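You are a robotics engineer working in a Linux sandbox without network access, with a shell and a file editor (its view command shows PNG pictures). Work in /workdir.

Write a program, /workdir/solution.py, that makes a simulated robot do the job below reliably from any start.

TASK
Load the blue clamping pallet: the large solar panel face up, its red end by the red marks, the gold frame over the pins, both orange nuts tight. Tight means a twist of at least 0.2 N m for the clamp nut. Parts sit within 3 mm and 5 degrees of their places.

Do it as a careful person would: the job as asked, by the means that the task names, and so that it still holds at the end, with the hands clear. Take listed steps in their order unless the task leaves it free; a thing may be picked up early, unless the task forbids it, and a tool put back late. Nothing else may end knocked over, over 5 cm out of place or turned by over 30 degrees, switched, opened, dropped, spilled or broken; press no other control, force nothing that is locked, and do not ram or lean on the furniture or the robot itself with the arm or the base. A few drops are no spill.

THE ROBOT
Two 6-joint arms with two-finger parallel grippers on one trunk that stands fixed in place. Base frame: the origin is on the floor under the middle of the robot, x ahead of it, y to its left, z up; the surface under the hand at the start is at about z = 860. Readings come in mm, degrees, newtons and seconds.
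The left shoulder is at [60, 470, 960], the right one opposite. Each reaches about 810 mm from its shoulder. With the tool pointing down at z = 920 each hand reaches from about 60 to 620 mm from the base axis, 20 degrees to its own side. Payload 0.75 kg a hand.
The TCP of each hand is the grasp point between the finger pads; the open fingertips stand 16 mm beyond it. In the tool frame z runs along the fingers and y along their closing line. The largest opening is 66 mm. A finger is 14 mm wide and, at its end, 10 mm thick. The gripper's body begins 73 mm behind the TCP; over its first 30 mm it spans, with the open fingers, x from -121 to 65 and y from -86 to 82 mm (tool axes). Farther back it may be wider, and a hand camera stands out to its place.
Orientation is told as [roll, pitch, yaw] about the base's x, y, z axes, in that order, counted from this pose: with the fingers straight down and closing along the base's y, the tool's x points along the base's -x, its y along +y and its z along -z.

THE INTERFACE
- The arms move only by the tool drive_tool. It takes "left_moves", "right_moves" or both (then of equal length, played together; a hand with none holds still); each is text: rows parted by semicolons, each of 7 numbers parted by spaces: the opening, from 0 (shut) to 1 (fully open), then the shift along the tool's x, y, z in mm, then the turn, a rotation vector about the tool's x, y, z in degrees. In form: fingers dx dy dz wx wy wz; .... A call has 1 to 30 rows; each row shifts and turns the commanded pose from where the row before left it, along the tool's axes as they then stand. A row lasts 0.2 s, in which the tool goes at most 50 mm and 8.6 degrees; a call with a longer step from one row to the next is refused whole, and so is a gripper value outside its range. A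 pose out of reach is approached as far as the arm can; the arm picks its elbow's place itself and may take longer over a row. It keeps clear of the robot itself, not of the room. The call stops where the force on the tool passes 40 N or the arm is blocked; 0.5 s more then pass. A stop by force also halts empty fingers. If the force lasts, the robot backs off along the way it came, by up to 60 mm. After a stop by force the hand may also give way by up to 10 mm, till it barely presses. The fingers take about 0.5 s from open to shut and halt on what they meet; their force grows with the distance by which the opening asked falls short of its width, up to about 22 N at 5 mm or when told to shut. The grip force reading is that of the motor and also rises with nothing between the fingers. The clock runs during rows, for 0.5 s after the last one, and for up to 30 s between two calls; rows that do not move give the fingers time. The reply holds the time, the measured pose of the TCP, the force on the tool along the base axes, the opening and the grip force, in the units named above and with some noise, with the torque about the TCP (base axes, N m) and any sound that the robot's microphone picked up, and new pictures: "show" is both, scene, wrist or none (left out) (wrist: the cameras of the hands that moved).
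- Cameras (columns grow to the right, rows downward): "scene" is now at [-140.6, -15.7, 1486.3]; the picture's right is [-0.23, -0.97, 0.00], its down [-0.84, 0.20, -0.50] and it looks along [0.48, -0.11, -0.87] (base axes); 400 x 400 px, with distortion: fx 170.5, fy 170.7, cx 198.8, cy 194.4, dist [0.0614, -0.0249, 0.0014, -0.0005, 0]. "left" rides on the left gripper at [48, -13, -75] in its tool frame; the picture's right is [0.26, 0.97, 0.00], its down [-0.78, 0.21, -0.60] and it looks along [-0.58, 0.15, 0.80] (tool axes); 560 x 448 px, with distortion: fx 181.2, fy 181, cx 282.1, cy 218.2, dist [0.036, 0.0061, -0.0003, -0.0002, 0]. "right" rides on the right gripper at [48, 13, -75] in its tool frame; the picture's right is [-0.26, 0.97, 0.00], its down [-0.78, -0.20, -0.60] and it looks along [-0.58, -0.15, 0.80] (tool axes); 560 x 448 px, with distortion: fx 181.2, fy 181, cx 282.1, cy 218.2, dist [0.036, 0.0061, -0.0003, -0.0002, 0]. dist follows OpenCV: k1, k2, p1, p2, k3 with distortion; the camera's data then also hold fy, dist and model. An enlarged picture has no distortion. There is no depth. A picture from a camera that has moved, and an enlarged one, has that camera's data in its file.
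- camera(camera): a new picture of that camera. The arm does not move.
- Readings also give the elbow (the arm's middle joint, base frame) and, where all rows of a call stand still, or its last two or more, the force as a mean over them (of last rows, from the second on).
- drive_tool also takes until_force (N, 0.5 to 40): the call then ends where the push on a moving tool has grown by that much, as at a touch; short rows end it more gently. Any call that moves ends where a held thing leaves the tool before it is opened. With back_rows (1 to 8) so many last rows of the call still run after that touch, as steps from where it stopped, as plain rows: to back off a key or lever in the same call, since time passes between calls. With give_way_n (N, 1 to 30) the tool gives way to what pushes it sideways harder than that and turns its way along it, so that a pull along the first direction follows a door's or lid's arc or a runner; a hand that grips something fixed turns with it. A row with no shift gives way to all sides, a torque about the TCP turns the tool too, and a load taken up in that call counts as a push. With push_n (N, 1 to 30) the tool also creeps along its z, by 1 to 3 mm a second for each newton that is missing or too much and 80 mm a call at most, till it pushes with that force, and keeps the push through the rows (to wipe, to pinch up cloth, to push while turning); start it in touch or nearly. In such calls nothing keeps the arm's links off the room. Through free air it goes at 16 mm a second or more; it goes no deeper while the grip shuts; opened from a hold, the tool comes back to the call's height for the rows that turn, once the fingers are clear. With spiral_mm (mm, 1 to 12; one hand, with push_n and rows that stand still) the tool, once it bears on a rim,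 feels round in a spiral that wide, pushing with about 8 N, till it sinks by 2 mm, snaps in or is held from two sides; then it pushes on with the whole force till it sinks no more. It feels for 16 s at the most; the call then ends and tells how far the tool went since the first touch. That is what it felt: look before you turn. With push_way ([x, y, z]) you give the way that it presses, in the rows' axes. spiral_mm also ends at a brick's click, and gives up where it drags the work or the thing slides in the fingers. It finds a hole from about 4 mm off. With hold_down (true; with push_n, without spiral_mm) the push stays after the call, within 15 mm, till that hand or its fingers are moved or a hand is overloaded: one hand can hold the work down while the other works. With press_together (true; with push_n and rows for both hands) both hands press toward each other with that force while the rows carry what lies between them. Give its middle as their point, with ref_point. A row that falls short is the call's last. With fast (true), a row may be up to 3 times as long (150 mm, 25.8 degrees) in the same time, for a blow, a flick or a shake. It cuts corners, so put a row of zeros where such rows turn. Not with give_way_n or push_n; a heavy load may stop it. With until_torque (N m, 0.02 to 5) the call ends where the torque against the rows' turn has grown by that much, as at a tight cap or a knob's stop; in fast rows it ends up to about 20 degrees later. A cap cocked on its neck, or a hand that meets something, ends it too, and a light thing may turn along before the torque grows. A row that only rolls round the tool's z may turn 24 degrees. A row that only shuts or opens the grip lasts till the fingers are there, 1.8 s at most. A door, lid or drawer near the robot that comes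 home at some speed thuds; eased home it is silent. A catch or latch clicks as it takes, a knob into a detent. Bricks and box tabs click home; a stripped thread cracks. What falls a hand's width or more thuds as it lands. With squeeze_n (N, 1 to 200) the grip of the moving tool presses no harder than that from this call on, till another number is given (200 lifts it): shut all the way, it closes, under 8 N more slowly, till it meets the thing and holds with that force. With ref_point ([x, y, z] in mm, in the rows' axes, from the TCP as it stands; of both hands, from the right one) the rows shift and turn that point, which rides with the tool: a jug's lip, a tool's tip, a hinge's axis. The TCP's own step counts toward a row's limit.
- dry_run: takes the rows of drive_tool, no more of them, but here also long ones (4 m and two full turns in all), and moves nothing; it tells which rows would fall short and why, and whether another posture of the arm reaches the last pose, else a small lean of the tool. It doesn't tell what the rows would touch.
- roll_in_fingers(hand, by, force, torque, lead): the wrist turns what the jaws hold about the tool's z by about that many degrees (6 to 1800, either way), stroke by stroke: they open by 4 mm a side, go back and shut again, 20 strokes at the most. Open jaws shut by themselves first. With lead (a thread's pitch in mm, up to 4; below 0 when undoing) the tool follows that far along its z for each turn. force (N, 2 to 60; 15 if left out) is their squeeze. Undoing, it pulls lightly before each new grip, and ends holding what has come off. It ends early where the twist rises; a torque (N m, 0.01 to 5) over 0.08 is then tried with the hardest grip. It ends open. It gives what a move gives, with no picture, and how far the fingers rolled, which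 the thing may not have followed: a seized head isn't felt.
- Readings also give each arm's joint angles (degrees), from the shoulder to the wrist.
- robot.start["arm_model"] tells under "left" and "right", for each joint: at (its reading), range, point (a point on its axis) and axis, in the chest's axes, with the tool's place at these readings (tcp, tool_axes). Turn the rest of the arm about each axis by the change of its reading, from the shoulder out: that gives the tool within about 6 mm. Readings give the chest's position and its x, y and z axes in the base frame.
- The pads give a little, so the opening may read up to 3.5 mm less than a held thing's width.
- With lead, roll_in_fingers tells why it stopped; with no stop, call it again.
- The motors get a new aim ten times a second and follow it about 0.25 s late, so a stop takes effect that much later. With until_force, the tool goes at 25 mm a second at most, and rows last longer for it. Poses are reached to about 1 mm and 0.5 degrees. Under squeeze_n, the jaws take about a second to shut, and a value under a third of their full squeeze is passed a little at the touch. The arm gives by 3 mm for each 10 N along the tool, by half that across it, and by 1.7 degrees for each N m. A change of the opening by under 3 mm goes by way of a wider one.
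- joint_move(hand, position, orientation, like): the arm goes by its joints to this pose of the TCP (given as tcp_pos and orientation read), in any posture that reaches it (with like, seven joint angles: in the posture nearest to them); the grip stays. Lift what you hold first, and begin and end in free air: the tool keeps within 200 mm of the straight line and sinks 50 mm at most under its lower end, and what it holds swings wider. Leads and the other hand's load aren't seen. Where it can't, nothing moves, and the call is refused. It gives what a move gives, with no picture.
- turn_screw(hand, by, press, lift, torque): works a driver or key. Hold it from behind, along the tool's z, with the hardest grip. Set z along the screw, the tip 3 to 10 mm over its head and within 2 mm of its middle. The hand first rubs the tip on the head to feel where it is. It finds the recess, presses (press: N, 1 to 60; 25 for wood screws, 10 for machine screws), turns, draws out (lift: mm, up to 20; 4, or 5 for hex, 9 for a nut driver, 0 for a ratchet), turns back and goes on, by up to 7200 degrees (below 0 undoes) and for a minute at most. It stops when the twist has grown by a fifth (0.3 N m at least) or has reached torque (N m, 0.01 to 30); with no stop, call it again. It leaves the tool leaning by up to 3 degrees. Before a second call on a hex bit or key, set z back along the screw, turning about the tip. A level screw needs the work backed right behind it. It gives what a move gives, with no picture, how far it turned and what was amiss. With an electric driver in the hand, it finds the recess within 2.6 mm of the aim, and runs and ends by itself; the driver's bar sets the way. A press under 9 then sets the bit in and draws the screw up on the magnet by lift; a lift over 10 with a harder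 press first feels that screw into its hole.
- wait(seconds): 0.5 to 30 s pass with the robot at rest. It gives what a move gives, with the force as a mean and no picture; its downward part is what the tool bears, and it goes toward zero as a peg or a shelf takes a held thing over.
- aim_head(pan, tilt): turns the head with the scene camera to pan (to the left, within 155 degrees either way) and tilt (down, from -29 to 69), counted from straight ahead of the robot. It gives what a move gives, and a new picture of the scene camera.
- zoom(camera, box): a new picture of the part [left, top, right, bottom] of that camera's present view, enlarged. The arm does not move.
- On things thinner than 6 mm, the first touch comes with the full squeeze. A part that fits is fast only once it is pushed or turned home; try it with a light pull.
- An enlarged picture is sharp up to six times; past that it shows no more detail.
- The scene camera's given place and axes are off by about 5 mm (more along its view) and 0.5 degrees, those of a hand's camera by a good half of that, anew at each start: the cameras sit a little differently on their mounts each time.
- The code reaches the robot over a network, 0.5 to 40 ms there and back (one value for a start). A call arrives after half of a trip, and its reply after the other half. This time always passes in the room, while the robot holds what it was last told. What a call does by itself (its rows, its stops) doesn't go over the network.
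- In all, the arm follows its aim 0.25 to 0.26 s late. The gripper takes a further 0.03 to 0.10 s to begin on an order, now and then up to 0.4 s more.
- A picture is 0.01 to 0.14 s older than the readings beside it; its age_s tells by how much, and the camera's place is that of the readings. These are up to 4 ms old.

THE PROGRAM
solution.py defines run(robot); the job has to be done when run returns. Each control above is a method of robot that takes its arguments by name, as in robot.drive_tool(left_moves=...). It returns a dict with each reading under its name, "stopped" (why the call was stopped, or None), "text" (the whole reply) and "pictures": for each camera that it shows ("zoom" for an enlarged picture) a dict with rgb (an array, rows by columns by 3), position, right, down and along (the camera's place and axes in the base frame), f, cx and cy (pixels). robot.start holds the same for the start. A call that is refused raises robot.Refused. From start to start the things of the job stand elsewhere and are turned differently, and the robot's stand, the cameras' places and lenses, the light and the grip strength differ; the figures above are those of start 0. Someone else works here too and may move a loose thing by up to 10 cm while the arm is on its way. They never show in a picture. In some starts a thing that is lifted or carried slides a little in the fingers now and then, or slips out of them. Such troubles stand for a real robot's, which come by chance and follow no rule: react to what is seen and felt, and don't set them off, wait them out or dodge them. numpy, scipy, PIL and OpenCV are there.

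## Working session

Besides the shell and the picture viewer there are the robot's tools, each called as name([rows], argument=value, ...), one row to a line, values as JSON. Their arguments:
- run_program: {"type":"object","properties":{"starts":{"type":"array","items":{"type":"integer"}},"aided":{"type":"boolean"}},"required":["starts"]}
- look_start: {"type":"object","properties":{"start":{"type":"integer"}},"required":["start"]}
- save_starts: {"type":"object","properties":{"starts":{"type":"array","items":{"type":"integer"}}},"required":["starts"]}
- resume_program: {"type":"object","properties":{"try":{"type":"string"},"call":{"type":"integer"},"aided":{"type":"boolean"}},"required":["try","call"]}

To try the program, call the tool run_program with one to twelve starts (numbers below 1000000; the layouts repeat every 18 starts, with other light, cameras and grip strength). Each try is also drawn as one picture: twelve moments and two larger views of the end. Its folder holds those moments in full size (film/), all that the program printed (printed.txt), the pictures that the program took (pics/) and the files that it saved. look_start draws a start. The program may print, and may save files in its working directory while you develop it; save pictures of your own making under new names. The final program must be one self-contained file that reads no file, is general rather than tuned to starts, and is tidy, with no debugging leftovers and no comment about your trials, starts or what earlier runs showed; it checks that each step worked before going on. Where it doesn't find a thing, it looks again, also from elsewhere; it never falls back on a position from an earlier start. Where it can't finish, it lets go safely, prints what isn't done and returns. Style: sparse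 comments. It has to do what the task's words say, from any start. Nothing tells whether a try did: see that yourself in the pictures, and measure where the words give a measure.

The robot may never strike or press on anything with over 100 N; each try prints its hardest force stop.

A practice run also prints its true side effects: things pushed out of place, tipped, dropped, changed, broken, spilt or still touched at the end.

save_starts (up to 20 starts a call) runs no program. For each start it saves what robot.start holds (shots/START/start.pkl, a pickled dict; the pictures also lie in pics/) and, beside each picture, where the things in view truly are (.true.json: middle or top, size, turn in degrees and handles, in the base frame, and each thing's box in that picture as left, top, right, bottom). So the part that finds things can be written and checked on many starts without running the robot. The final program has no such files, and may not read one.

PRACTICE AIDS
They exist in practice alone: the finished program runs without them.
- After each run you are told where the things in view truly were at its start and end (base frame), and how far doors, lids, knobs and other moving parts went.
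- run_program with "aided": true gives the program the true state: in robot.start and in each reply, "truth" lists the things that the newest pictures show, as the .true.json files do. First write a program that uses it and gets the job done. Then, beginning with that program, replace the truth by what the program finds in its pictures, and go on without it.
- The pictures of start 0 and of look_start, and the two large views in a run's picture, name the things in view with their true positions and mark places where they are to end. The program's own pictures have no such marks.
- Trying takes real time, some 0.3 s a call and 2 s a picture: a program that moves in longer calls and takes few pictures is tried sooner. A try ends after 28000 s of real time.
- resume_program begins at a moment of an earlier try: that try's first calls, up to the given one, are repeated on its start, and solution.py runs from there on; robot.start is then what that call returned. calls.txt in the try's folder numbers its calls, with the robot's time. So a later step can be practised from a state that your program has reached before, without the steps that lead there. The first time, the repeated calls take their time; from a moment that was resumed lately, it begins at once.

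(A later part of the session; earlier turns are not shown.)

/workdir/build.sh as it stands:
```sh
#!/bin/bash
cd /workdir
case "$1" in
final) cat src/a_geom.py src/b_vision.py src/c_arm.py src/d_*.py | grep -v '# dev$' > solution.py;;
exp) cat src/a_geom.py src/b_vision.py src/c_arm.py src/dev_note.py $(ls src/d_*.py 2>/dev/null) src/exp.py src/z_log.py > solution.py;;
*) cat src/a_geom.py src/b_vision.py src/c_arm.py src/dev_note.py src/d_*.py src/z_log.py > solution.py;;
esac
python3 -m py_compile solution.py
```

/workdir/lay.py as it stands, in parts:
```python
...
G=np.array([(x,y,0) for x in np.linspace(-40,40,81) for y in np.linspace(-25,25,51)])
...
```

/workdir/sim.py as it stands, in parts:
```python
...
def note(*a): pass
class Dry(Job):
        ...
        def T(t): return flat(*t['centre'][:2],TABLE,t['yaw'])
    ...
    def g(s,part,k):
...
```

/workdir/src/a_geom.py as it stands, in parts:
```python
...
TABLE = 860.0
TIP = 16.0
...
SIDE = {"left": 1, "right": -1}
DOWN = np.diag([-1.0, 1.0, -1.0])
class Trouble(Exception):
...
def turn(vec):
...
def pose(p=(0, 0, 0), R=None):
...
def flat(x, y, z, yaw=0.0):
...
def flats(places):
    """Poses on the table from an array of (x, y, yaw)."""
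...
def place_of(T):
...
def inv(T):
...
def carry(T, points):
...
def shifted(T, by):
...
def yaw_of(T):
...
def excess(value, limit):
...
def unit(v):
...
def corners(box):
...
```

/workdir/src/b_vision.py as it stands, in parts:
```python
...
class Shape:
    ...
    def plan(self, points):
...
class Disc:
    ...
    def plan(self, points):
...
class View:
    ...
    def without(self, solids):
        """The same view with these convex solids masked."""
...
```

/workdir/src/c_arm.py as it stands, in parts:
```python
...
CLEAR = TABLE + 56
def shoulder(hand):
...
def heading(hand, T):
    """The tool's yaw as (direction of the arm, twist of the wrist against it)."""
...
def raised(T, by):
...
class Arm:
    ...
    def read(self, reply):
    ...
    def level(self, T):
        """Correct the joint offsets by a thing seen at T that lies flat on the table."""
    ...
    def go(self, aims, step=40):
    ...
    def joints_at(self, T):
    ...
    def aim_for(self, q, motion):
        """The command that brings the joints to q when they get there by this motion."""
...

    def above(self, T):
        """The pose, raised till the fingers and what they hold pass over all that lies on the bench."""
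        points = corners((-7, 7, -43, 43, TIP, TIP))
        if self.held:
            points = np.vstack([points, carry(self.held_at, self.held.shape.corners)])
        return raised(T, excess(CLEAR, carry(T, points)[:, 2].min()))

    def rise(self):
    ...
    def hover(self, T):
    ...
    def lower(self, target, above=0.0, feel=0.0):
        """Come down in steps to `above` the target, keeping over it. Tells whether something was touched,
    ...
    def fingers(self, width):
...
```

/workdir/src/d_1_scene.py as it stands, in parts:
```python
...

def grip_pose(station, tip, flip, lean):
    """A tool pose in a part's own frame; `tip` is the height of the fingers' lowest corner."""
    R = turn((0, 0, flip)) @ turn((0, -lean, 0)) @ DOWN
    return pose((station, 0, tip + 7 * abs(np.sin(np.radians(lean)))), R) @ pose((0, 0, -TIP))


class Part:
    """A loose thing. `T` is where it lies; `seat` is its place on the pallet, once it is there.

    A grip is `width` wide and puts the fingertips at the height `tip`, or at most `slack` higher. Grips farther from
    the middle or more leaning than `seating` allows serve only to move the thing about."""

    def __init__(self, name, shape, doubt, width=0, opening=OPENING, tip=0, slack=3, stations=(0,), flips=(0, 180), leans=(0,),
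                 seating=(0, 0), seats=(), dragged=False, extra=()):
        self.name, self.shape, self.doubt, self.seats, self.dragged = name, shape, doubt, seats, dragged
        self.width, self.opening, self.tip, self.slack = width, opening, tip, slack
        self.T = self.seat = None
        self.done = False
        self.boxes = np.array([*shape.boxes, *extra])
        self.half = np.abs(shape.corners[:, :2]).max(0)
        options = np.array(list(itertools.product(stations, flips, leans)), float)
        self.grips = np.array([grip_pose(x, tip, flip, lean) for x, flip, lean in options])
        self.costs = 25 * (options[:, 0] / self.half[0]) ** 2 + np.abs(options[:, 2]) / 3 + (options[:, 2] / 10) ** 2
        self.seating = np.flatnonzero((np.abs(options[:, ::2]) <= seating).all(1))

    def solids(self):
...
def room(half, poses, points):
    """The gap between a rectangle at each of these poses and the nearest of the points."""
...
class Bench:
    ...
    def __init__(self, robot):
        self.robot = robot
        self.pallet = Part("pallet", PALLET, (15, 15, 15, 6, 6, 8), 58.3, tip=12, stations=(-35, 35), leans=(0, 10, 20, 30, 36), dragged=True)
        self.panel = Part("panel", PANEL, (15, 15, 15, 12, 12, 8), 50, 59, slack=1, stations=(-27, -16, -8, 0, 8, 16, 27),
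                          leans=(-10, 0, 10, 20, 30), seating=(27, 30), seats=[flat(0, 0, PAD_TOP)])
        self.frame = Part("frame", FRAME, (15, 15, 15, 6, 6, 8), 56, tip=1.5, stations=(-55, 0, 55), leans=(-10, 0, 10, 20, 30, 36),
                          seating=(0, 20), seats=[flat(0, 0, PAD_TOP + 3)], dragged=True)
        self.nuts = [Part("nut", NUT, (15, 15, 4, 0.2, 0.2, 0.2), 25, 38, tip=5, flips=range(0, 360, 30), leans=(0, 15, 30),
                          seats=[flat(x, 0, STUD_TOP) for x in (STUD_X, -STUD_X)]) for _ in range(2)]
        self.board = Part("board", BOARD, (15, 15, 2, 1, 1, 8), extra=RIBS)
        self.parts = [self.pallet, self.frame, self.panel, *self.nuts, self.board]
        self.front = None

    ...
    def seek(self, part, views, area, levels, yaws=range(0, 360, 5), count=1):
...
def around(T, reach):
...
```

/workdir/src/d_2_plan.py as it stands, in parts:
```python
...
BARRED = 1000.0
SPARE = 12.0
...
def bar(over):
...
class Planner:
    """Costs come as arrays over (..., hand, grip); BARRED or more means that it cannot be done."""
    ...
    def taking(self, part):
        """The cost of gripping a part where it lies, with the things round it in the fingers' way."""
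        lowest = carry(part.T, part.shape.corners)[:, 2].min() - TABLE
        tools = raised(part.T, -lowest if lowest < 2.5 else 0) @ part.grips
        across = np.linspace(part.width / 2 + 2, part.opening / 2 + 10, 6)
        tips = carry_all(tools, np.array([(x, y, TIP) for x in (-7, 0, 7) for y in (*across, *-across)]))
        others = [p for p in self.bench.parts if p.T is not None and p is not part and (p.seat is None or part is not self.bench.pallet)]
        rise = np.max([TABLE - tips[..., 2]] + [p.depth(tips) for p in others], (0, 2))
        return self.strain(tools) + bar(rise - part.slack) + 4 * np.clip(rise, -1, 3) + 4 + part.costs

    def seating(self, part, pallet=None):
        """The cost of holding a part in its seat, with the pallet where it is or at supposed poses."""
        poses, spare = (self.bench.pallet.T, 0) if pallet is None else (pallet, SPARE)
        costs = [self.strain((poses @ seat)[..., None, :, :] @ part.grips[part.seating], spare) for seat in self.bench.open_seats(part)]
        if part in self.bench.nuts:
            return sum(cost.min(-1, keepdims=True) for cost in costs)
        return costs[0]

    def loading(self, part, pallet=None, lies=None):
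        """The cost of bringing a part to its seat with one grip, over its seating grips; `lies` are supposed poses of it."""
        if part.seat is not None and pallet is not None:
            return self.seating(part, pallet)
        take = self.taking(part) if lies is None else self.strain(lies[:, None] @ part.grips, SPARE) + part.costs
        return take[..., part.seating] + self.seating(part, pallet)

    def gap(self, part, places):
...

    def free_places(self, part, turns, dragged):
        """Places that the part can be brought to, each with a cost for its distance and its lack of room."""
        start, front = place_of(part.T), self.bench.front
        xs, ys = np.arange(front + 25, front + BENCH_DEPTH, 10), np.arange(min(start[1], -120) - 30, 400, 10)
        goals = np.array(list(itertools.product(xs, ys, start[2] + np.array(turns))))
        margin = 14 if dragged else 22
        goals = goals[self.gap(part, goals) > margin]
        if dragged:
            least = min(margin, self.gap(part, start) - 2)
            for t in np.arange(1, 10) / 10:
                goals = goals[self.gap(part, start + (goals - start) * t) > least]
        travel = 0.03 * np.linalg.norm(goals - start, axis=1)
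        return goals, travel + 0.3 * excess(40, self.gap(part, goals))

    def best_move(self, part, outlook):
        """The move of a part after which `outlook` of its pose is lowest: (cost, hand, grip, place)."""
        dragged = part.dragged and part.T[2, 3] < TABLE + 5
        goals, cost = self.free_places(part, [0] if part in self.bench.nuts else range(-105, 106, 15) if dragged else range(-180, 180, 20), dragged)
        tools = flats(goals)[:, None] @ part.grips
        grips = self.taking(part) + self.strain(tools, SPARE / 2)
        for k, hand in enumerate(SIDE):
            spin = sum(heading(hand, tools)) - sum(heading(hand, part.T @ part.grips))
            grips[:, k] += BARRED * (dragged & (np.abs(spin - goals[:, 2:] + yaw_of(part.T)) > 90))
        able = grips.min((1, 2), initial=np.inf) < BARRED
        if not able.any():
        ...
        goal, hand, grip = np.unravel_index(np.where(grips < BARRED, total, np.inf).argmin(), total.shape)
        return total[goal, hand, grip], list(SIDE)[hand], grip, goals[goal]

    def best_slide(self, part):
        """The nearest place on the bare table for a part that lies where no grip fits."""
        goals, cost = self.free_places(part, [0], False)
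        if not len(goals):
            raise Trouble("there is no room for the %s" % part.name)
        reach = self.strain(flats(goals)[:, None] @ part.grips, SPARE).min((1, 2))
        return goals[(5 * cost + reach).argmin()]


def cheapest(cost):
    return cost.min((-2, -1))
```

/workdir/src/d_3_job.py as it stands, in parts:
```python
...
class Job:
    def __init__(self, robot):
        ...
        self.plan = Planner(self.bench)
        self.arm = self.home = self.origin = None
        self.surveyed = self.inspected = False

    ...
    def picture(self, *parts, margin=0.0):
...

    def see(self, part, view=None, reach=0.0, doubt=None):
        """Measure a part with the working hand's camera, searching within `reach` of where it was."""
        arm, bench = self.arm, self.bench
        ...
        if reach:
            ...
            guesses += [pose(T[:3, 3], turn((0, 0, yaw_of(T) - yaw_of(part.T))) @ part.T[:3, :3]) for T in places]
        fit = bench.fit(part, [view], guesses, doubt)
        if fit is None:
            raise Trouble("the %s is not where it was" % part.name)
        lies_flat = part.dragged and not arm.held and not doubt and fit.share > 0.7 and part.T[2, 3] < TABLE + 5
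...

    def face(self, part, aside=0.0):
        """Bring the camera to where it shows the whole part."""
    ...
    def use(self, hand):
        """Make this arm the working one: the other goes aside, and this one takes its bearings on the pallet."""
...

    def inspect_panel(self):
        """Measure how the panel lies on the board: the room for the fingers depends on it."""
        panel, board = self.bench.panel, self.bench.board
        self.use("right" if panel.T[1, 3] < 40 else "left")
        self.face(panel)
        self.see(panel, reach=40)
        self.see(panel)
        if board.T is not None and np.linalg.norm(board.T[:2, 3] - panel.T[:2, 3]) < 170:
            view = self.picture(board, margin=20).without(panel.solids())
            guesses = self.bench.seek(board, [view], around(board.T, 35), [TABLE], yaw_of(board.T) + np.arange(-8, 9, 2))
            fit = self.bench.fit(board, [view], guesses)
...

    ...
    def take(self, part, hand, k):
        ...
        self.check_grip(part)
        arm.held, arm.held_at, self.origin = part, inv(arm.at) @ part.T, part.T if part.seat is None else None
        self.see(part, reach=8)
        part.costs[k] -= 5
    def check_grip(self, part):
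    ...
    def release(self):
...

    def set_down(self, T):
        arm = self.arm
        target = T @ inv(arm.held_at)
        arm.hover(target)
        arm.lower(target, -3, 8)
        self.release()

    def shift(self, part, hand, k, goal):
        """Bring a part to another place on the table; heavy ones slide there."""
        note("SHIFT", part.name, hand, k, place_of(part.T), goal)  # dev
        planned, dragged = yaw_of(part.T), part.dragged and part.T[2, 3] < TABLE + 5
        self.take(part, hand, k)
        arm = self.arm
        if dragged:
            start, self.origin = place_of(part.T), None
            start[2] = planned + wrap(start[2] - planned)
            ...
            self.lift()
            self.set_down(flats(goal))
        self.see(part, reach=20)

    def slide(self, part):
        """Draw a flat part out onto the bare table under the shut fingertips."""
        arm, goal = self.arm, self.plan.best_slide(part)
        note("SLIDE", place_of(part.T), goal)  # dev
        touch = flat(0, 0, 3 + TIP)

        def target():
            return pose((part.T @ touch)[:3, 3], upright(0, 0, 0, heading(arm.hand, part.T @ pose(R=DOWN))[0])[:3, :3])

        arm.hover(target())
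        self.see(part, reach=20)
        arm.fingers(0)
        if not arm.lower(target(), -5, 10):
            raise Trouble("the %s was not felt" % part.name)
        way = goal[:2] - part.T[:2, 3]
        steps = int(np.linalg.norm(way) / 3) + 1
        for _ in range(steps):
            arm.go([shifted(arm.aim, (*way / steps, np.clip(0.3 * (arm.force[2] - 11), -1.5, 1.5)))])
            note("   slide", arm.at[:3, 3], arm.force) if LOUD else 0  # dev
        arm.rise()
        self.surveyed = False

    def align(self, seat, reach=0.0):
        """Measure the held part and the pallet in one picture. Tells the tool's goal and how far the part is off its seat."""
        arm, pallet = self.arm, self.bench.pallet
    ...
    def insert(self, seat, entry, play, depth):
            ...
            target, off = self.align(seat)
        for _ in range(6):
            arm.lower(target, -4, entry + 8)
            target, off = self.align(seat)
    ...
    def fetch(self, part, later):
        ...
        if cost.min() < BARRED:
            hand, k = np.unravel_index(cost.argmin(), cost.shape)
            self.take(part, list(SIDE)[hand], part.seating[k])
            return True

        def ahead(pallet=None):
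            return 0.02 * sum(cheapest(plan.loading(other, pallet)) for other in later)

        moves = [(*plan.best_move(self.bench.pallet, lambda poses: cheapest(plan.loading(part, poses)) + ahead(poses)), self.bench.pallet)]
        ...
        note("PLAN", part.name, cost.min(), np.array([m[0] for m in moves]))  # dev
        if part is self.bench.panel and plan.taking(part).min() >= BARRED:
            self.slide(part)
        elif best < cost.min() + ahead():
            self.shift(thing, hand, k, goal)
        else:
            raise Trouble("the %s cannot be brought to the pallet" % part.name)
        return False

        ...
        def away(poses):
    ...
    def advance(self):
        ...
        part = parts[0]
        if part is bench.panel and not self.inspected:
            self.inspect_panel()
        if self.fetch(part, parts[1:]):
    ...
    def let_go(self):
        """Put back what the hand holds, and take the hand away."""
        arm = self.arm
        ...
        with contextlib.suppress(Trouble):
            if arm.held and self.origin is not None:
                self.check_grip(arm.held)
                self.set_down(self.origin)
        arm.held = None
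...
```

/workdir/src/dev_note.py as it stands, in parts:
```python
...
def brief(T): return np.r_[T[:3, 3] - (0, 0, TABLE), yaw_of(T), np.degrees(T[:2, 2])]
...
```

```bash
cd /workdir && python3 - <<'E'
import re
def sub(f,a,b,n=1):
    s=open(f).read(); assert s.count(a)>=1,(f,a); open(f,'w').write(s.replace(a,b)) 
f='src/d_1_scene.py'
sub(f,'''def grip_pose(station, tip, flip, lean):
    """A tool pose in a part's own frame; `tip` is the height of the fingers' lowest corner."""
    R = turn((0, 0, flip)) @ turn((0, -lean, 0)) @ DOWN
    return pose((station, 0, tip + 7 * abs(np.sin(np.radians(lean)))), R) @ pose((0, 0, -TIP))
''','''def grip_pose(width, tip, station, flip, lean, roll):
    """A tool pose in a part's own frame; `tip` is the height of the higher finger's lowest corner."""
    R = turn((roll, 0, flip * 0)) @ turn((0, 0, flip)) @ turn((0, -lean, 0)) @ DOWN
    height = tip + np.abs(np.sin(np.radians([lean, roll]))) @ (7, -width / 2)
    return pose((station, 0, height), R) @ pose((0, 0, -TIP))
'''.replace("flip * 0","0"))
sub(f,'''the middle or more leaning than `seating` allows serve only to move the thing about."""''','''the middle or more leaning than `seating` allows, and those rolled sideways, serve only to move the thing about."""''')
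sub(f,'''                 seating=(0, 0), seats=(), dragged=False, extra=()):''','''                 rolls=(0,), seating=(0, 0), seats=(), dragged=False, extra=()):''')
sub(f,'''        options = np.array(list(itertools.product(stations, flips, leans)), float)
        self.grips = np.array([grip_pose(x, tip, flip, lean) for x, flip, lean in options])
        self.costs = 25 * (options[:, 0] / self.half[0]) ** 2 + np.abs(options[:, 2]) / 3 + (options[:, 2] / 10) ** 2
        self.seating = np.flatnonzero((np.abs(options[:, ::2]) <= seating).all(1))
''','''        options = np.array(list(itertools.product(stations, flips, leans, rolls)), float)
        self.grips = np.array([grip_pose(width, tip, *option) for option in options])
        station, _, lean, roll = np.abs(options.T)
        self.costs = 25 * (station / self.half[0]) ** 2 + lean / 3 + (lean / 10) ** 2 + (roll / 4) ** 2
        self.seating = np.flatnonzero((station <= seating[0]) & (lean <= seating[1]) & (roll == 0))
''')
sub(f,'''leans=(-10, 0, 10, 20, 30), seating=(27, 30), seats''','''leans=(-10, 0, 10, 20, 30), rolls=(-13, -7, 0, 7, 13), seating=(16, 30), seats''')
f='src/d_2_plan.py'
sub(f,'''        return self.strain(tools) + bar(rise - part.slack) + 4 * np.clip(rise, -1, 3) + 4 + part.costs
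''','''        return self.strain(tools) + bar(rise - part.slack) + 4 * np.clip(rise, -2, 3) + 8 + 60 * np.abs(tools[:, 2, 1]) + part.costs
''')
sub(f,'''        take = self.taking(part) if lies is None else self.strain(lies[:, None] @ part.grips, SPARE) + part.costs
        return take[..., part.seating] + self.seating(part, pallet)
''','''        if lies is None:
            take = self.taking(part)[:, part.seating] + bar(abs(part.T[2, 1]) - 0.14) * (part is self.bench.panel)
        else:
            take = self.strain(lies[:, None] @ part.grips[part.seating], SPARE) + part.costs[part.seating]
        return take + self.seating(part, pallet)
''')
sub(f,'''    def free_places(self, part, turns, dragged):
        """Places that the part can be brought to, each with a cost for its distance and its lack of room."""
        start, front = place_of(part.T), self.bench.front
''','''    def free_places(self, part, dragged=False, turning=True):
        """Places that the part can be brought to, each with a cost for its distance and its lack of room."""
        start, front = place_of(part.T), self.bench.front
        turns = [0] if part in self.bench.nuts or not turning else range(-105, 106, 15) if dragged else range(-180, 180, 20)
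''')
sub(f,'''        goals, cost = self.free_places(part, [0] if part in self.bench.nuts else range(-105, 106, 15) if dragged else range(-180, 180, 20), dragged)
        tools = flats(goals)[:, None] @ part.grips
        grips = self.taking(part) + self.strain(tools, SPARE / 2)
        for k, hand in enumerate(SIDE):
            spin = sum(heading(hand, tools)) - sum(heading(hand, part.T @ part.grips))
''','''        goals, cost = self.free_places(part, dragged)
        taking = self.taking(part)
        tried = np.unique(taking.argsort()[:, :20])
        tools = flats(goals)[:, None] @ part.grips[tried]
        grips = taking[:, tried] + self.strain(tools, SPARE / 2)
        for k, hand in enumerate(SIDE):
            spin = sum(heading(hand, tools)) - sum(heading(hand, part.T @ part.grips[tried]))
''')
sub(f,'''list(SIDE)[hand], grip, goals[goal]
''','''list(SIDE)[hand], tried[grip], goals[goal]

    def best_place(self, part, hand, grip):
        """Where to lay down a part that this hand holds by this grip."""
        goals, cost = self.free_places(part)
        if not len(goals):
            raise Trouble("there is no room for the %s" % part.name)
        strain = self.strain(flats(goals)[:, None] @ grip, SPARE / 2)[:, list(SIDE).index(hand), 0]
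        return goals[(cost + strain + 9 * strain * (strain >= BARRED) + cheapest(self.loading(part, lies=flats(goals)))).argmin()]
''')
sub(f,'''self.free_places(part, [0], False)''','''self.free_places(part, turning=False)''')
sub(f,'''self.strain(flats(goals)[:, None] @ part.grips, SPARE).min((1, 2))''','''cheapest(self.strain(flats(goals)[:, None] @ part.grips[part.seating], SPARE))''')
f='src/c_arm.py'
sub(f,'''    def above(self, T):
        """The pose, raised till the fingers and what they hold pass over all that lies on the bench."""''','''    def above(self, T, level=CLEAR):
        """The pose, raised till the fingers and what they hold are over this level."""''')
sub(f,"excess(CLEAR, carry(T, points)","excess(level, carry(T, points)")
f='src/d_3_job.py'
sub(f,"self.arm = self.home = self.origin = None","self.arm = self.home = None")
sub(f,'''    def see(self, part, view=None, reach=0.0, doubt=None):
        """Measure a part with the working hand's camera, searching within `reach` of where it was."""''','''    def see(self, part, view=None, reach=0.0, doubt=None, anyhow=False):
        """Measure a part with the working hand's camera, searching within `reach` of where it was, and at any height and tilt if asked."""''')
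sub(f,'''        fit = bench.fit(part, [view], guesses, doubt)
        if fit is None:
            raise Trouble("the %s is not where''','''        if anyhow:
            tilts = [(0, 0, 0)] if part in bench.nuts else [(0, 0, 0), (17, 0, 0), (-17, 0, 0), (0, 12, 0), (0, -12, 0)]
            places = bench.seek(part, [view], around(part.T, reach), TABLE + np.arange(0, 31, 10), yaw_of(part.T) + np.arange(-16, 17, 4))
            guesses += [T @ pose(R=turn(tilt)) for T in places for tilt in tilts]
        fit = bench.fit(part, [view], guesses, doubt)
        if fit is None:
            raise Trouble("the %s is not where''')
sub(f,'''    def inspect_panel(self):
        """Measure how the panel lies on the board: the room for the fingers depends on it."""
        panel, board = self.bench.panel, self.bench.board
        self.use("right" if panel.T[1, 3] < 40 else "left")
        self.face(panel)
        self.see(panel, reach=40)
        self.see(panel)
        if board.T is not None and np.linalg.norm(board.T[:2, 3] - panel.T[:2, 3]) < 170:
            view = self.picture(board, margin=20).without(panel.solids())
''','''    def inspect(self, part):
        """Measure how a part lies on others, such as the board: the room for the fingers depends on it."""
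        board = self.bench.board
        self.use("right" if part.T[1, 3] < 40 else "left")
        self.face(part)
        self.see(part, reach=40, anyhow=True)
        self.see(part)
        if board.T is not None and np.linalg.norm(board.T[:2, 3] - part.T[:2, 3]) < 170:
            view = self.picture(board, margin=20).without(part.solids())
''')
sub(f,'''        arm.held, arm.held_at, self.origin = part, inv(arm.at) @ part.T, part.T if part.seat is None else None
''','''        arm.held, arm.held_at = part, inv(arm.at) @ part.T
''')
sub(f,'''    def set_down(self, T):
        arm = self.arm
        target = T @ inv(arm.held_at)
        arm.hover(target)
        arm.lower(target, -3, 8)
        self.release()
''','''    def lay_down(self):
        """Lay the held part on a free place of the table, from where it can be loaded."""
        arm, grip = self.arm, inv(self.arm.held_at)
        target = arm.above(flats(self.plan.best_place(arm.held, arm.hand, grip)) @ grip, TABLE)
        note("LAY", brief(target @ arm.held_at))  # dev
        arm.hover(target)
        arm.lower(target, -3, 8)
        self.release()
''')
sub(f,"start, self.origin = place_of(part.T), None","start = place_of(part.T)")
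sub(f,'''            self.set_down(flats(goal))
        self.see(part, reach=20)''','''            self.lay_down()
        self.see(part, reach=20, anyhow=not dragged)''')
sub(f,"        for _ in range(6):\n            arm.lower(target, -4, entry + 8)","        for _ in range(5):\n            arm.lower(target, -4, entry + 8)")
sub(f,'''        if part is bench.panel and not self.inspected:
            self.inspect_panel()''','''        if part.seat is None and not self.inspected:
            self.inspect(part)''')
sub(f,'''        """Put back what the hand holds, and take the hand away."""''','''        """Lay down what the hand carries, and take the hand away."""''')
sub(f,'''            if arm.held and self.origin is not None:
                self.check_grip(arm.held)
                self.set_down(self.origin)''','''            if arm.held and arm.held.seat is None and (arm.at @ arm.held_at)[2, 3] > TABLE + 5:
                self.check_grip(arm.held)
                self.lay_down()''')
E
cat sim.py; ls -la --time-style=full-iso runs/038_start0/calls.pkl runs/037_start0/calls.pkl runs/033*/calls.pkl
```

```text
# kinematic dry run of the planner on the true layouts
exec(open('lay.py').read().split("if __name__")[0])
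import random
FR={0:233,1:333,2:283,3:233,4:384,5:233,6:233,7:233,8:333,9:333,10:283,11:283,12:233,13:233,14:233,15:233,16:233,17:283}
def note(*a): pass
class Dry(Job):
    def __init__(s,k,rng=None):
        L=layout(k);b=s.bench=Bench(None);s.plan=Planner(b);s.home=None;s.log=[];b.front=FR[k];s.rng=rng
        def T(t): return flat(*t['centre'][:2],TABLE,t['yaw'])
        b.pallet.T=T(L['clamping pallet'][0]);b.frame.T=T(L['clamp frame'][0])
        for n,t in zip(b.nuts,L['clamp nut']): n.T=T(t)
        if 'ribbed parts board' in L:
            B,P,d=panel_in_board(L);b.board.T=B;b.panel.T=B@P
        else: b.panel.T=T(L['large solar panel'][0])
        if rng is not None:
            off=np.r_[rng.uniform(-12,12,2),0];b.front+=off[0]
            for p in b.parts:
                if p.T is not None: p.T=shifted(p.T,off)
            p=[b.pallet,b.frame,b.panel,*b.nuts][rng.integers(5)]
            for _ in range(50):
                a=rng.uniform(0,6.3);g=place_of(p.T)+np.r_[rng.uniform(30,100)*np.array([np.cos(a),np.sin(a)]),rng.uniform(-30,30)]
                if s.plan.gap(p,g)>8: p.T=flats(g);s.log.append('[moved %s %s]'%(p.name,g.round()));break
    def g(s,part,k):
        G=part.grips[k];return '%+d/%d'%(round((G@pose((0,0,TIP)))[0,3]),round(np.degrees(np.arcsin(-G[2,0]))))
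    def take(s,part,hand,k): s.log.append('%s:%s %s'%(part.name.upper(),hand[0],s.g(part,k)))
    def lift(s): pass
    def shift(s,part,hand,k,goal):
        s.log.append('%s:%s %s ->%d,%d,%+d'%(part.name,hand[0],s.g(part,k),goal[0],goal[1],goal[2]-yaw_of(part.T)))
        if part is s.bench.pallet and s.home is None: s.home=place_of(part.T)
        s.bench.put(part,flats(goal+(s.rng.uniform(-4,4,3) if s.rng is not None else 0)))
    def slide(s,part):
        g=s.plan.best_slide(part);s.log.append('slide %s'%(g-place_of(part.T)).round());part.T=flats(g)
    def go(s):
        try:
            for _ in range(16):
                todo=s.pending()
                if todo:
                    if s.fetch(todo[0],todo[1:]):
                        p=todo[0];p.seat=p.seats[-(len(todo)==1)];s.bench.put(s.bench.pallet,s.bench.pallet.T)
                elif s.bring_home(): return True
            s.log.append('LOOP')
        except Trouble as t: s.log.append('TROUBLE %s'%t)
if __name__=='__main__':
  seeds=int(sys.argv[1])
  for k in [int(a) for a in sys.argv[2:]] or range(18):
    for seed in range(seeds) if seeds else [None]:
        t=time.time();d=Dry(k,None if seed is None else np.random.default_rng(seed*100+k));ok=d.go()
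        if seed is None or not ok: print(k,seed,round(time.time()-t),' | '.join(d.log[:9]+d.log[9:][-1:]),flush=True)
-rw-r--r-- 1 agent agent 138069412 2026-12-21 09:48:00.797723123 +0000 runs/033_start0/calls.pkl
-rw-r--r-- 1 agent agent 146076014 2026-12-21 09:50:46.701715672 +0000 runs/033_start13/calls.pkl
-rw-r--r-- 1 agent agent 122993368 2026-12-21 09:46:42.141726655 +0000 runs/033_start5/calls.pkl
-rw-r--r-- 1 agent agent  11731206 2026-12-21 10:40:14.473582393 +0000 runs/037_start0/calls.pkl
-rw-r--r-- 1 agent agent 193717919 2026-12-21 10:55:51.709540303 +0000 runs/038_start0/calls.pkl
```

```bash
cd /workdir && df -h . | tail -1; du -sh runs; ./build.sh; python3 - <<'E'
s=open('sim.py').read()
s=s.replace("s.plan=Planner(b);s.home=None;","s.plan=Planner(b);")
s=s.replace("    def g(s,part,k):","        s.home=place_of(b.pallet.T)\n    def g(s,part,k):")
s=s.replace("""        G=part.grips[k];return '%+d/%d'%(round((G@pose((0,0,TIP)))[0,3]),round(np.degrees(np.arcsin(-G[2,0]))))""","""        G=part.grips[k];return '%+d/%d/%d'%(round((G@pose((0,0,TIP)))[0,3]),round(np.degrees(np.arcsin(-G[2,0]))),round(np.degrees(np.arcsin(G[2,1]))))""")
s=s.replace("""        s.log.append('%s:%s %s ->""","""        if not part.dragged: goal=s.plan.best_place(part,hand,part.grips[k])
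        s.log.append('%s:%s %s ->""")
s=s.replace("        if part is s.bench.pallet and s.home is None: s.home=place_of(part.T)\n","")
s=s.replace("p=todo[0];p.seat","p=todo[0];p.done=True;p.seat")
open('sim.py','w').write(s)
E
time python3 sim.py 0 | cut -c1-330
```

```text
/dev/vda        252G  6.2G   75G   8% /
4.7G	runs
0 None 3 panel:r +0/0/-13 ->448,-196,-180 | PANEL:r +0/0/0 | pallet:r -35/0/0 ->338,-30,-15 | FRAME:l +0/10/0 | pallet:l -35/0/0 ->338,100,-75 | NUT:l +0/0/0 | NUT:l +0/0/0 | pallet:r +35/20/0 ->348,-90,+90
1 None 4 panel:r -8/10/13 ->538,-88,-100 | pallet:l -35/0/0 ->428,90,-45 | panel:r +0/30/0 ->468,-50,+0 | PANEL:l -8/30/0 | TROUBLE the frame cannot be brought to the pallet
2 None 1 pallet:l +35/20/0 ->428,40,-15 | PANEL:r -8/20/0 | FRAME:l +0/-10/0 | pallet:l +35/0/0 ->408,100,-15 | NUT:l +0/0/0 | NUT:l +0/0/0 | pallet:l +35/10/0 ->488,60,+30
3 None 3 panel:r +0/0/-7 ->438,-352,+19 | PANEL:r +0/0/0 | pallet:r -35/0/0 ->328,-20,-15 | FRAME:l +0/0/0 | pallet:l -35/0/0 ->358,60,+30 | NUT:l +0/0/0 | NUT:l +0/0/0 | pallet:r -35/10/0 ->368,-70,-15
4 None 2 PANEL:r +16/30/0 | pallet:r +35/36/0 ->489,50,-45 | FRAME:l +0/20/0 | pallet:l +35/10/0 ->489,160,+30 | NUT:l +0/0/0 | NUT:l +0/0/0 | pallet:l -35/20/0 ->509,40,+45 | pallet:r +35/36/0 ->549,0,-30
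5 None 2 panel:r -16/0/0 ->288,-226,-20 | PANEL:r +0/10/0 | FRAME:l +0/0/0 | NUT:l +0/0/0 | NUT:l +0/0/0
6 None 1 PANEL:r +8/10/0 | FRAME:l +0/0/0 | pallet:l +35/0/0 ->328,90,-15 | NUT:l +0/0/0 | NUT:l +0/0/0 | pallet:l +35/0/0 ->338,30,+15
7 None 1 PANEL:r +0/0/0 | FRAME:l +0/10/0 | pallet:l -35/0/0 ->318,80,-15 | NUT:l +0/0/0 | NUT:l +0/0/0 | pallet:l -35/0/0 ->328,-20,+15
8 None 3 panel:r +8/0/0 ->398,-309,+0 | PANEL:r +0/-10/0 | pallet:r +35/0/0 ->398,-30,+15 | FRAME:l +0/20/0 | pallet:l -35/10/0 ->448,120,-60 | NUT:l +0/0/0 | NUT:l +0/0/0 | pallet:r +35/36/0 ->468,-80,+45
9 None 2 pallet:l -35/0/0 ->408,40,-105 | PANEL:r +8/20/0 | FRAME:l +0/0/0 | pallet:l -35/0/0 ->418,160,+0 | NUT:l +0/0/0 | NUT:l +0/0/0 | pallet:l -35/10/0 ->478,70,+105
10 None 2 pallet:l -35/20/0 ->388,-20,+45 | PANEL:r -8/0/0 | FRAME:l +0/20/0 | pallet:l -35/10/0 ->408,100,+45 | NUT:l +0/0/0 | NUT:l +0/0/0 | pallet:l -35/0/0 ->418,20,-90
11 None 1 PANEL:r +0/20/0 | FRAME:l +0/0/0 | pallet:l -35/0/0 ->408,100,-45 | NUT:l +0/0/0 | NUT:l +0/0/0 | pallet:l -35/0/0 ->378,50,+45
12 None 1 PANEL:r +0/30/0 | FRAME:l +0/0/0 | pallet:l +35/0/0 ->378,80,+30 | NUT:l +0/0/0 | NUT:l +0/0/0 | pallet:l +35/0/0 ->408,50,-30
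13 None 1 PANEL:r +0/0/0 | FRAME:l +0/10/0 | pallet:l -35/0/0 ->368,60,+75 | NUT:l +0/0/0 | NUT:l +0/0/0 | pallet:l -35/0/0 ->368,-20,-75
14 None 1 PANEL:r +0/20/0 | FRAME:l +0/0/0 | pallet:l +35/0/0 ->368,70,-60 | NUT:l +0/0/0 | NUT:l +0/0/0 | pallet:l +35/0/0 ->388,40,+60
15 None 2 slide [-32.  70.   0.] | PANEL:r +0/0/0 | pallet:r -35/0/0 ->328,0,-60 | FRAME:l +0/0/0 | pallet:l -35/0/0 ->368,70,+30 | NUT:l +0/0/0 | NUT:l +0/0/0 | pallet:r -35/10/0 ->398,-70,+29
16 None 1 panel:l -8/20/7 ->428,10,+40 | PANEL:l -8/10/0 | FRAME:l +0/0/0 | NUT:l +0/0/0 | NUT:l +0/0/0
17 None 1 pallet:l -35/10/0 ->358,0,+0 | PANEL:r +0/0/0 | FRAME:l +0/0/0 | pallet:l -35/0/0 ->368,120,+0 | NUT:l +0/0/0 | NUT:l +0/0/0 | pallet:l -35/10/0 ->428,0,+0
real	0m30.341s
user	0m29.673s
sys	0m0.790s
```

```bash
cd /workdir && cat > ed.py <<'E'
def sub(f,a,b):
    f={'g':'src/a_geom.py','v':'src/b_vision.py','a':'src/c_arm.py','s':'src/d_1_scene.py','p':'src/d_2_plan.py','j':'src/d_3_job.py'}.get(f,f)
    s=open(f).read(); assert s.count(a)==1,(f,s.count(a),a[:80]); open(f,'w').write(s.replace(a,b))
def between(f,a,b,new):
    f={'g':'src/a_geom.py','v':'src/b_vision.py','a':'src/c_arm.py','s':'src/d_1_scene.py','p':'src/d_2_plan.py','j':'src/d_3_job.py'}.get(f,f)
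    s=open(f).read(); assert s.count(a)==1,(f,s.count(a),a); i=s.index(a); j=s.index(b,i+len(a)) if b else len(s)
    open(f,'w').write(s[:i]+new+s[j:])
E
python3 - <<'E'
from ed import *
sub('p','''        if lies is None:
            take = self.taking(part)[:, part.seating] + bar(abs(part.T[2, 1]) - 0.14) * (part is self.bench.panel)
        else:
''','''        if lies is None:
            take = self.taking(part).min(-1, keepdims=True) if self.askew(part) else self.taking(part)[:, part.seating]
        else:
''')
sub('p','''    def seating(self, part, pallet=None):''','''    def askew(self, part):
        """Whether a part must first be laid flat, as no sure grip brings it to its seat from how it lies."""
        propped = part.seat is None and part.T[2, 3] > TABLE + 1.5
        return propped and (abs(part.T[2, 1]) > 0.14 or self.taking(part)[:, part.seating].min() >= BARRED)

    def seating(self, part, pallet=None):''')
between('p','    def best_slide(self, part):','\n\ndef cheapest','''    def best_slide(self, part):
        """How to draw a part that no grip fits to the nearest place where one does: (hand, the tool's lean, way)."""
        goals, cost = self.free_places(part, part.dragged and not self.askew(part), turning=False)
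        cost = 5 * cost + cheapest(self.strain(flats(goals)[:, None] @ part.grips, 2 * SPARE) + part.costs)
        ways = np.c_[goals[:, :2] - part.T[:2, 3], np.zeros(len(goals))]
        options = []
        for (k, hand), lean in itertools.product(enumerate(SIDE), (0, 15, 25, 33)):
            tools = np.tile(touch_pose(part, hand, lean), (len(ways) + 1, 1, 1))
            tools[1:, :3, 3] += ways
            strain = self.strain(tools, SPARE / 2)[k]
            options += [(total, hand, lean, way) for total, way in zip(cost + strain[0] + strain[1:] + lean / 2, ways)
                        if total < BARRED and np.linalg.norm(way) > 20]
        if not options:
            raise Trouble("the %s cannot be brought to the pallet" % part.name)
        return min(options, key=lambda option: option[0])[1:]


def touch_pose(part, hand, lean):
    """The shut fingertips on the middle of a part, pointing away from the shoulder."""
    x, y, z = carry(part.T, (0, 0, part.middle))
    return flat(x, y, z, np.degrees(np.arctan2(y - shoulder(hand)[1], x - shoulder(hand)[0]))) @ grip_pose(0, 0, 0, 0, lean, 0)
''')
sub('s','''        self.half = np.abs(shape.corners[:, :2]).max(0)
''','''        self.half = np.abs(shape.corners[:, :2]).max(0)
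        self.middle = max((box[5] for box in self.boxes if box[0] < 0 < box[1] and box[2] < 0 < box[3]), default=0)
''')
between('j','    def slide(self, part):','    def align(','''    def slide(self, part):
        """Draw a part out onto the bare table: under the shut fingertips, or with them in its window."""
        hand, lean, way = self.plan.best_slide(part)
        note("SLIDE", part.name, hand, lean, place_of(part.T), way)  # dev
        arm = self.use(hand)
        arm.opening = 1.0
        arm.hover(touch_pose(part, hand, lean))
        self.see(part, reach=20)
        arm.fingers(0)
        if not arm.lower(touch_pose(part, hand, lean), -5, 10):
            raise Trouble("the %s was not felt" % part.name)
        if not part.middle:
            way = way + 12 * unit(way)
        start, steps = raised(arm.at, 0 if part.middle else 2), int(np.linalg.norm(way) / 4) + 1
        arm.trim = np.zeros(6)
        for k in range(1, steps + 1):
            z = min(start[2, 3], arm.at[2, 3]) if part.middle else start[2, 3]
            q = arm.joints_at(shifted(start, way * k / steps + (0, 0, z - start[2, 3])))
            arm.go([raised(arm.aim_for(q, q - arm.joints), -5 if part.middle else 0)])
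            note("   slide", arm.at[:3, 3], arm.force)  # dev
        arm.rise()
        self.surveyed = False

''')
sub('j','''            hand, k = np.unravel_index(cost.argmin(), cost.shape)
            self.take(part, list(SIDE)[hand], part.seating[k])
            return True
''','''            hand, k = np.unravel_index(cost.argmin(), cost.shape)
            if plan.askew(part):
                self.shift(part, list(SIDE)[hand], plan.taking(part)[hand].argmin())
                return False
            self.take(part, list(SIDE)[hand], part.seating[k])
            return True
''')
sub('j','''        if part is self.bench.panel and plan.taking(part).min() >= BARRED:
            self.slide(part)
        elif best < cost.min() + ahead():
            self.shift(thing, hand, k, goal)
        else:
            raise Trouble("the %s cannot be brought to the pallet" % part.name)
''','''        if part.seat is None and (plan.taking(part).min() >= BARRED or best >= cost.min() + ahead()):
            self.slide(part)
        elif best < cost.min() + ahead():
            self.shift(thing, hand, k, goal)
        else:
            raise Trouble("the pallet cannot be brought within reach")
''')
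sub('j','def shift(self, part, hand, k, goal):','def shift(self, part, hand, k, goal=None):')
sub('j','''        planned, dragged = yaw_of(part.T), part.dragged and part.T[2, 3] < TABLE + 5
''','''        planned, dragged = yaw_of(part.T), goal is not None and part.dragged and part.T[2, 3] < TABLE + 5
''')
sub('sim.py','def shift(s,part,hand,k,goal):\n        if not part.dragged:','def shift(s,part,hand,k,goal=None):\n        if goal is None or not part.dragged:')
sub('sim.py',"g=s.plan.best_slide(part);s.log.append('slide %s'%(g-place_of(part.T)).round());part.T=flats(g)","h,l,w=s.plan.best_slide(part);s.log.append('slide %s %s %d %s'%(part.name,h[0],l,w.round()));part.T=flats(place_of(part.T)+w)")
E
./build.sh; python3 sim.py 0 0 1 3 4 5 8 15 16| cut -c1-330; (python3 sim.py 8 1 2 4 9 10 17 0 3 5 > tmp/s1.txt &  python3 sim.py 8 6 7 8 11 12 13 14 15 16 > tmp/s2.txt; wait); cat tmp/s1.txt tmp/s2.txt | cut -c1-300
```

```text
0 None 2 panel:r +0/0/-13 ->448,-196,-180 | PANEL:r +0/0/0 | pallet:r -35/0/0 ->338,-30,-15 | FRAME:l +0/10/0 | pallet:l -35/0/0 ->338,100,-75 | NUT:l +0/0/0 | NUT:l +0/0/0 | pallet:r +35/20/0 ->348,-90,+90
1 None 8 panel:r -8/0/13 ->538,-88,-100 | pallet:l -35/0/0 ->428,90,-45 | panel:r +0/30/0 ->468,-50,+0 | PANEL:l -8/30/0 | slide frame l 33 [-23. -60.   0.] | frame:r -55/36/0 ->528,80,-15 | slide frame l 25 [-20. -80.   0.] | frame:r -55/36/0 ->528,80,+0 | slide frame l 25 [-20. -80.   0.] | LOOP
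3 None 2 panel:r +0/0/-7 ->438,-352,+19 | PANEL:r +0/0/0 | pallet:r -35/0/0 ->328,-20,-15 | FRAME:l +0/0/0 | pallet:l -35/0/0 ->358,60,+30 | NUT:l +0/0/0 | NUT:l +0/0/0 | pallet:r -35/10/0 ->368,-70,-15
4 None 1 PANEL:r +16/30/0 | pallet:r +35/36/0 ->489,50,-45 | FRAME:l +0/20/0 | pallet:l +35/10/0 ->489,160,+30 | NUT:l +0/0/0 | NUT:l +0/0/0 | pallet:l -35/20/0 ->509,40,+45 | pallet:r +35/36/0 ->549,0,-30
5 None 0 panel:r -16/0/0 ->288,-226,-20 | PANEL:r +0/10/0 | FRAME:l +0/0/0 | NUT:l +0/0/0 | NUT:l +0/0/0
8 None 2 panel:r +8/0/0 ->398,-309,+0 | PANEL:r +0/-10/0 | pallet:r +35/0/0 ->398,-30,+15 | FRAME:l +0/20/0 | pallet:l -35/10/0 ->448,120,-60 | NUT:l +0/0/0 | NUT:l +0/0/0 | pallet:r +35/36/0 ->468,-80,+45
15 None 3 slide panel r 0 [-32.  70.   0.] | PANEL:r +0/0/0 | pallet:r -35/0/0 ->328,0,-60 | FRAME:l +0/0/0 | pallet:l -35/0/0 ->368,70,+30 | NUT:l +0/0/0 | NUT:l +0/0/0 | pallet:r -35/10/0 ->398,-70,+29
16 None 0 panel:l -8/20/7 ->428,10,+40 | PANEL:l -8/10/0 | FRAME:l +0/0/0 | NUT:l +0/0/0 | NUT:l +0/0/0
1 0 8 [moved pallet [385. 124. -90.]] | pallet:l -35/0/0 ->428,100,-30 | panel:r -8/0/13 ->478,-47,-100 | PANEL:l -8/30/0 | slide frame l 33 [-23. -61.   0.] | frame:r -55/36/0 ->528,90,-15 | slide frame l 25 [ -8. -80.   0.] | frame:r -55/36/0 ->528,90,+0 | slide frame l 25 [-14. -82.   0.] | LOOP
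1 1 9 [moved pallet [413.  60. -93.]] | panel:r -8/0/13 ->508,-71,-100 | slide panel r 25 [ 17. -11.   0.] | panel:r +0/30/0 ->508,-70,+0 | slide panel r 25 [ 30. -14.   0.] | panel:r -8/30/0 ->508,-70,+0 | slide panel r 25 [ 42. -11.   0.] | panel:r -8/30/0 ->518,-70,+0 | slide panel r 25 [28. -9. 
1 4 1 [moved nut [577. 360. -39.]] | panel:r -8/0/13 ->542,-90,-100 | TROUBLE the panel cannot be brought to the pallet
1 7 1 [moved frame [567.  10.  78.]] | panel:r -8/0/13 ->518,142,-140 | PANEL:l +0/10/0 | TROUBLE the frame cannot be brought to the pallet
```

```bash
cd /workdir && cat > tmp/dbg.py <<'E'
exec(open('sim.py').read().split("if __name__")[0])
np.set_printoptions(precision=0,suppress=True,linewidth=200)
d=Dry(1);b=d.bench;pl=d.plan
for p in b.parts: print(p.name,place_of(p.T))
print('load',pl.loading(b.panel).min(-1),'seat',pl.seating(b.panel).min(-1),'take',pl.taking(b.panel).min(-1))
k=pl.taking(b.panel)[1].argmin()
g,c=pl.free_places(b.panel)
st=pl.strain(flats(g)[:,None]@b.panel.grips[k],6)[:,1,0];o=cheapest(pl.loading(b.panel,lies=flats(g)))
for i in np.argsort(c+st+o)[:3]: print(g[i],c[i],st[i],o[i])
print(len(g),np.unique(g[g[:,1]<-100][:,:2],axis=0)[::5])
E
python3 tmp/dbg.py
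```

```text
Traceback (most recent call last):
  File "/workdir/tmp/dbg.py", line 1, in <module>
    exec(open('sim.py').read().split("if __name__")[0])
    ~~~~^^^^^^^^^^^^^^^^^^^^^^^^^^^^^^^^^^^^^^^^^^^^^^^
  File "<string>", line 2
    exec(open('lay.py').read().split("
                                     ^
SyntaxError: unterminated string literal (detected at line 2)
```

```bash
cd /workdir && sed -i "1s/.*/exec(open('sim.py').read().rsplit('if __name__',1)[0])/" tmp/dbg.py && python3 tmp/dbg.py
```

```text
pallet [426.  39. -78.]
frame [551.  50.  79.]
panel [ 403. -198.   76.]
nut [447. 208. -37.]
nut [573. 273. -64.]
board [ 453. -185. -116.]
load [1698.   21.] seat [0. 2.] take [1698.   19.]
[538. -88. -24.] 11.221698097524127 1033.3781738503437 1698.2546730187578
[528. 182.  -4.] 16.706390807017698 2966.5692345216294 4.333333333333334
[508. 172.  36.] 16.298512911010356 3000.8109286961694 4.333333333333334
2800 []
```

```bash
cd /workdir && python3 - <<'E'
import json,glob,numpy as np
for s in range(18):
    ts=[]
    for f in glob.glob('shots/%d/pics/*.true.json'%s):
        d=json.load(open(f)); ts+=d if isinstance(d,list) else d.get('things',[])
    g=lambda n:([t['centre'][:2] for t in ts if t['name']==n]+[None])[0]
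    print(s,'estop',g('emergency stop button'),'stamp',g('rubber stamp'),'board',g('ribbed parts board'),'others',sorted({t['name'] for t in ts if g('emergency stop button') and t['centre'][0]<g('emergency stop button')[0]-60 and t['centre'][2]>860}-{'ribbed parts board','large solar panel','clamping pallet','clamp frame','clamp nut'}))
E
python3 - <<'E'
import cv2,numpy as np
ims=[cv2.resize(cv2.imread('/workdir/shots/%d/pics/000_scene.png'%s)[:260,60:400],None,fx=1.5,fy=1.5) for s in (1,3,4,8)]
cv2.imwrite('/workdir/tmp/a.png',np.vstack([np.hstack(ims[:2]),np.hstack(ims[2:])]))
E
```

```text
0 estop [575.0, -130.0] stamp [555.0, -362.0] board [338.0, -259.0] others []
1 estop [675.0, -30.0] stamp None board [453.0, -185.0] others []
2 estop [625.0, -30.0] stamp [605.0, -262.0] board [407.0, -216.0] others []
3 estop [575.0, -130.0] stamp [555.0, -362.0] board [331.0, -283.0] others []
4 estop None stamp None board [504.0, -215.0] others []
5 estop [575.0, -30.0] stamp [555.0, -262.0] board [393.0, -202.0] others []
6 estop [575.0, -80.0] stamp [555.0, -312.0] board [362.0, -202.0] others []
7 estop [575.0, -80.0] stamp [555.0, -312.0] board [360.0, -210.0] others []
8 estop [675.0, -130.0] stamp None board [513.0, -289.0] others []
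9 estop [675.0, 20.0] stamp [655.0, -212.0] board [492.0, -122.0] others []
10 estop [625.0, -30.0] stamp [605.0, -262.0] board [410.0, -160.0] others []
11 estop [625.0, -30.0] stamp [605.0, -262.0] board [454.0, -143.0] others []
12 estop [575.0, 20.0] stamp [555.0, -212.0] board [362.0, -121.0] others []
13 estop [575.0, -80.0] stamp [555.0, -312.0] board [394.0, -236.0] others []
14 estop [575.0, -30.0] stamp [555.0, -262.0] board [325.0, -190.0] others []
15 estop [575.0, -130.0] stamp None board [393.0, -298.0] others []
16 estop [575.0, 20.0] stamp [555.0, -212.0] board [363.0, -96.0] others []
17 estop None stamp [605.0, -312.0] board None others []
```

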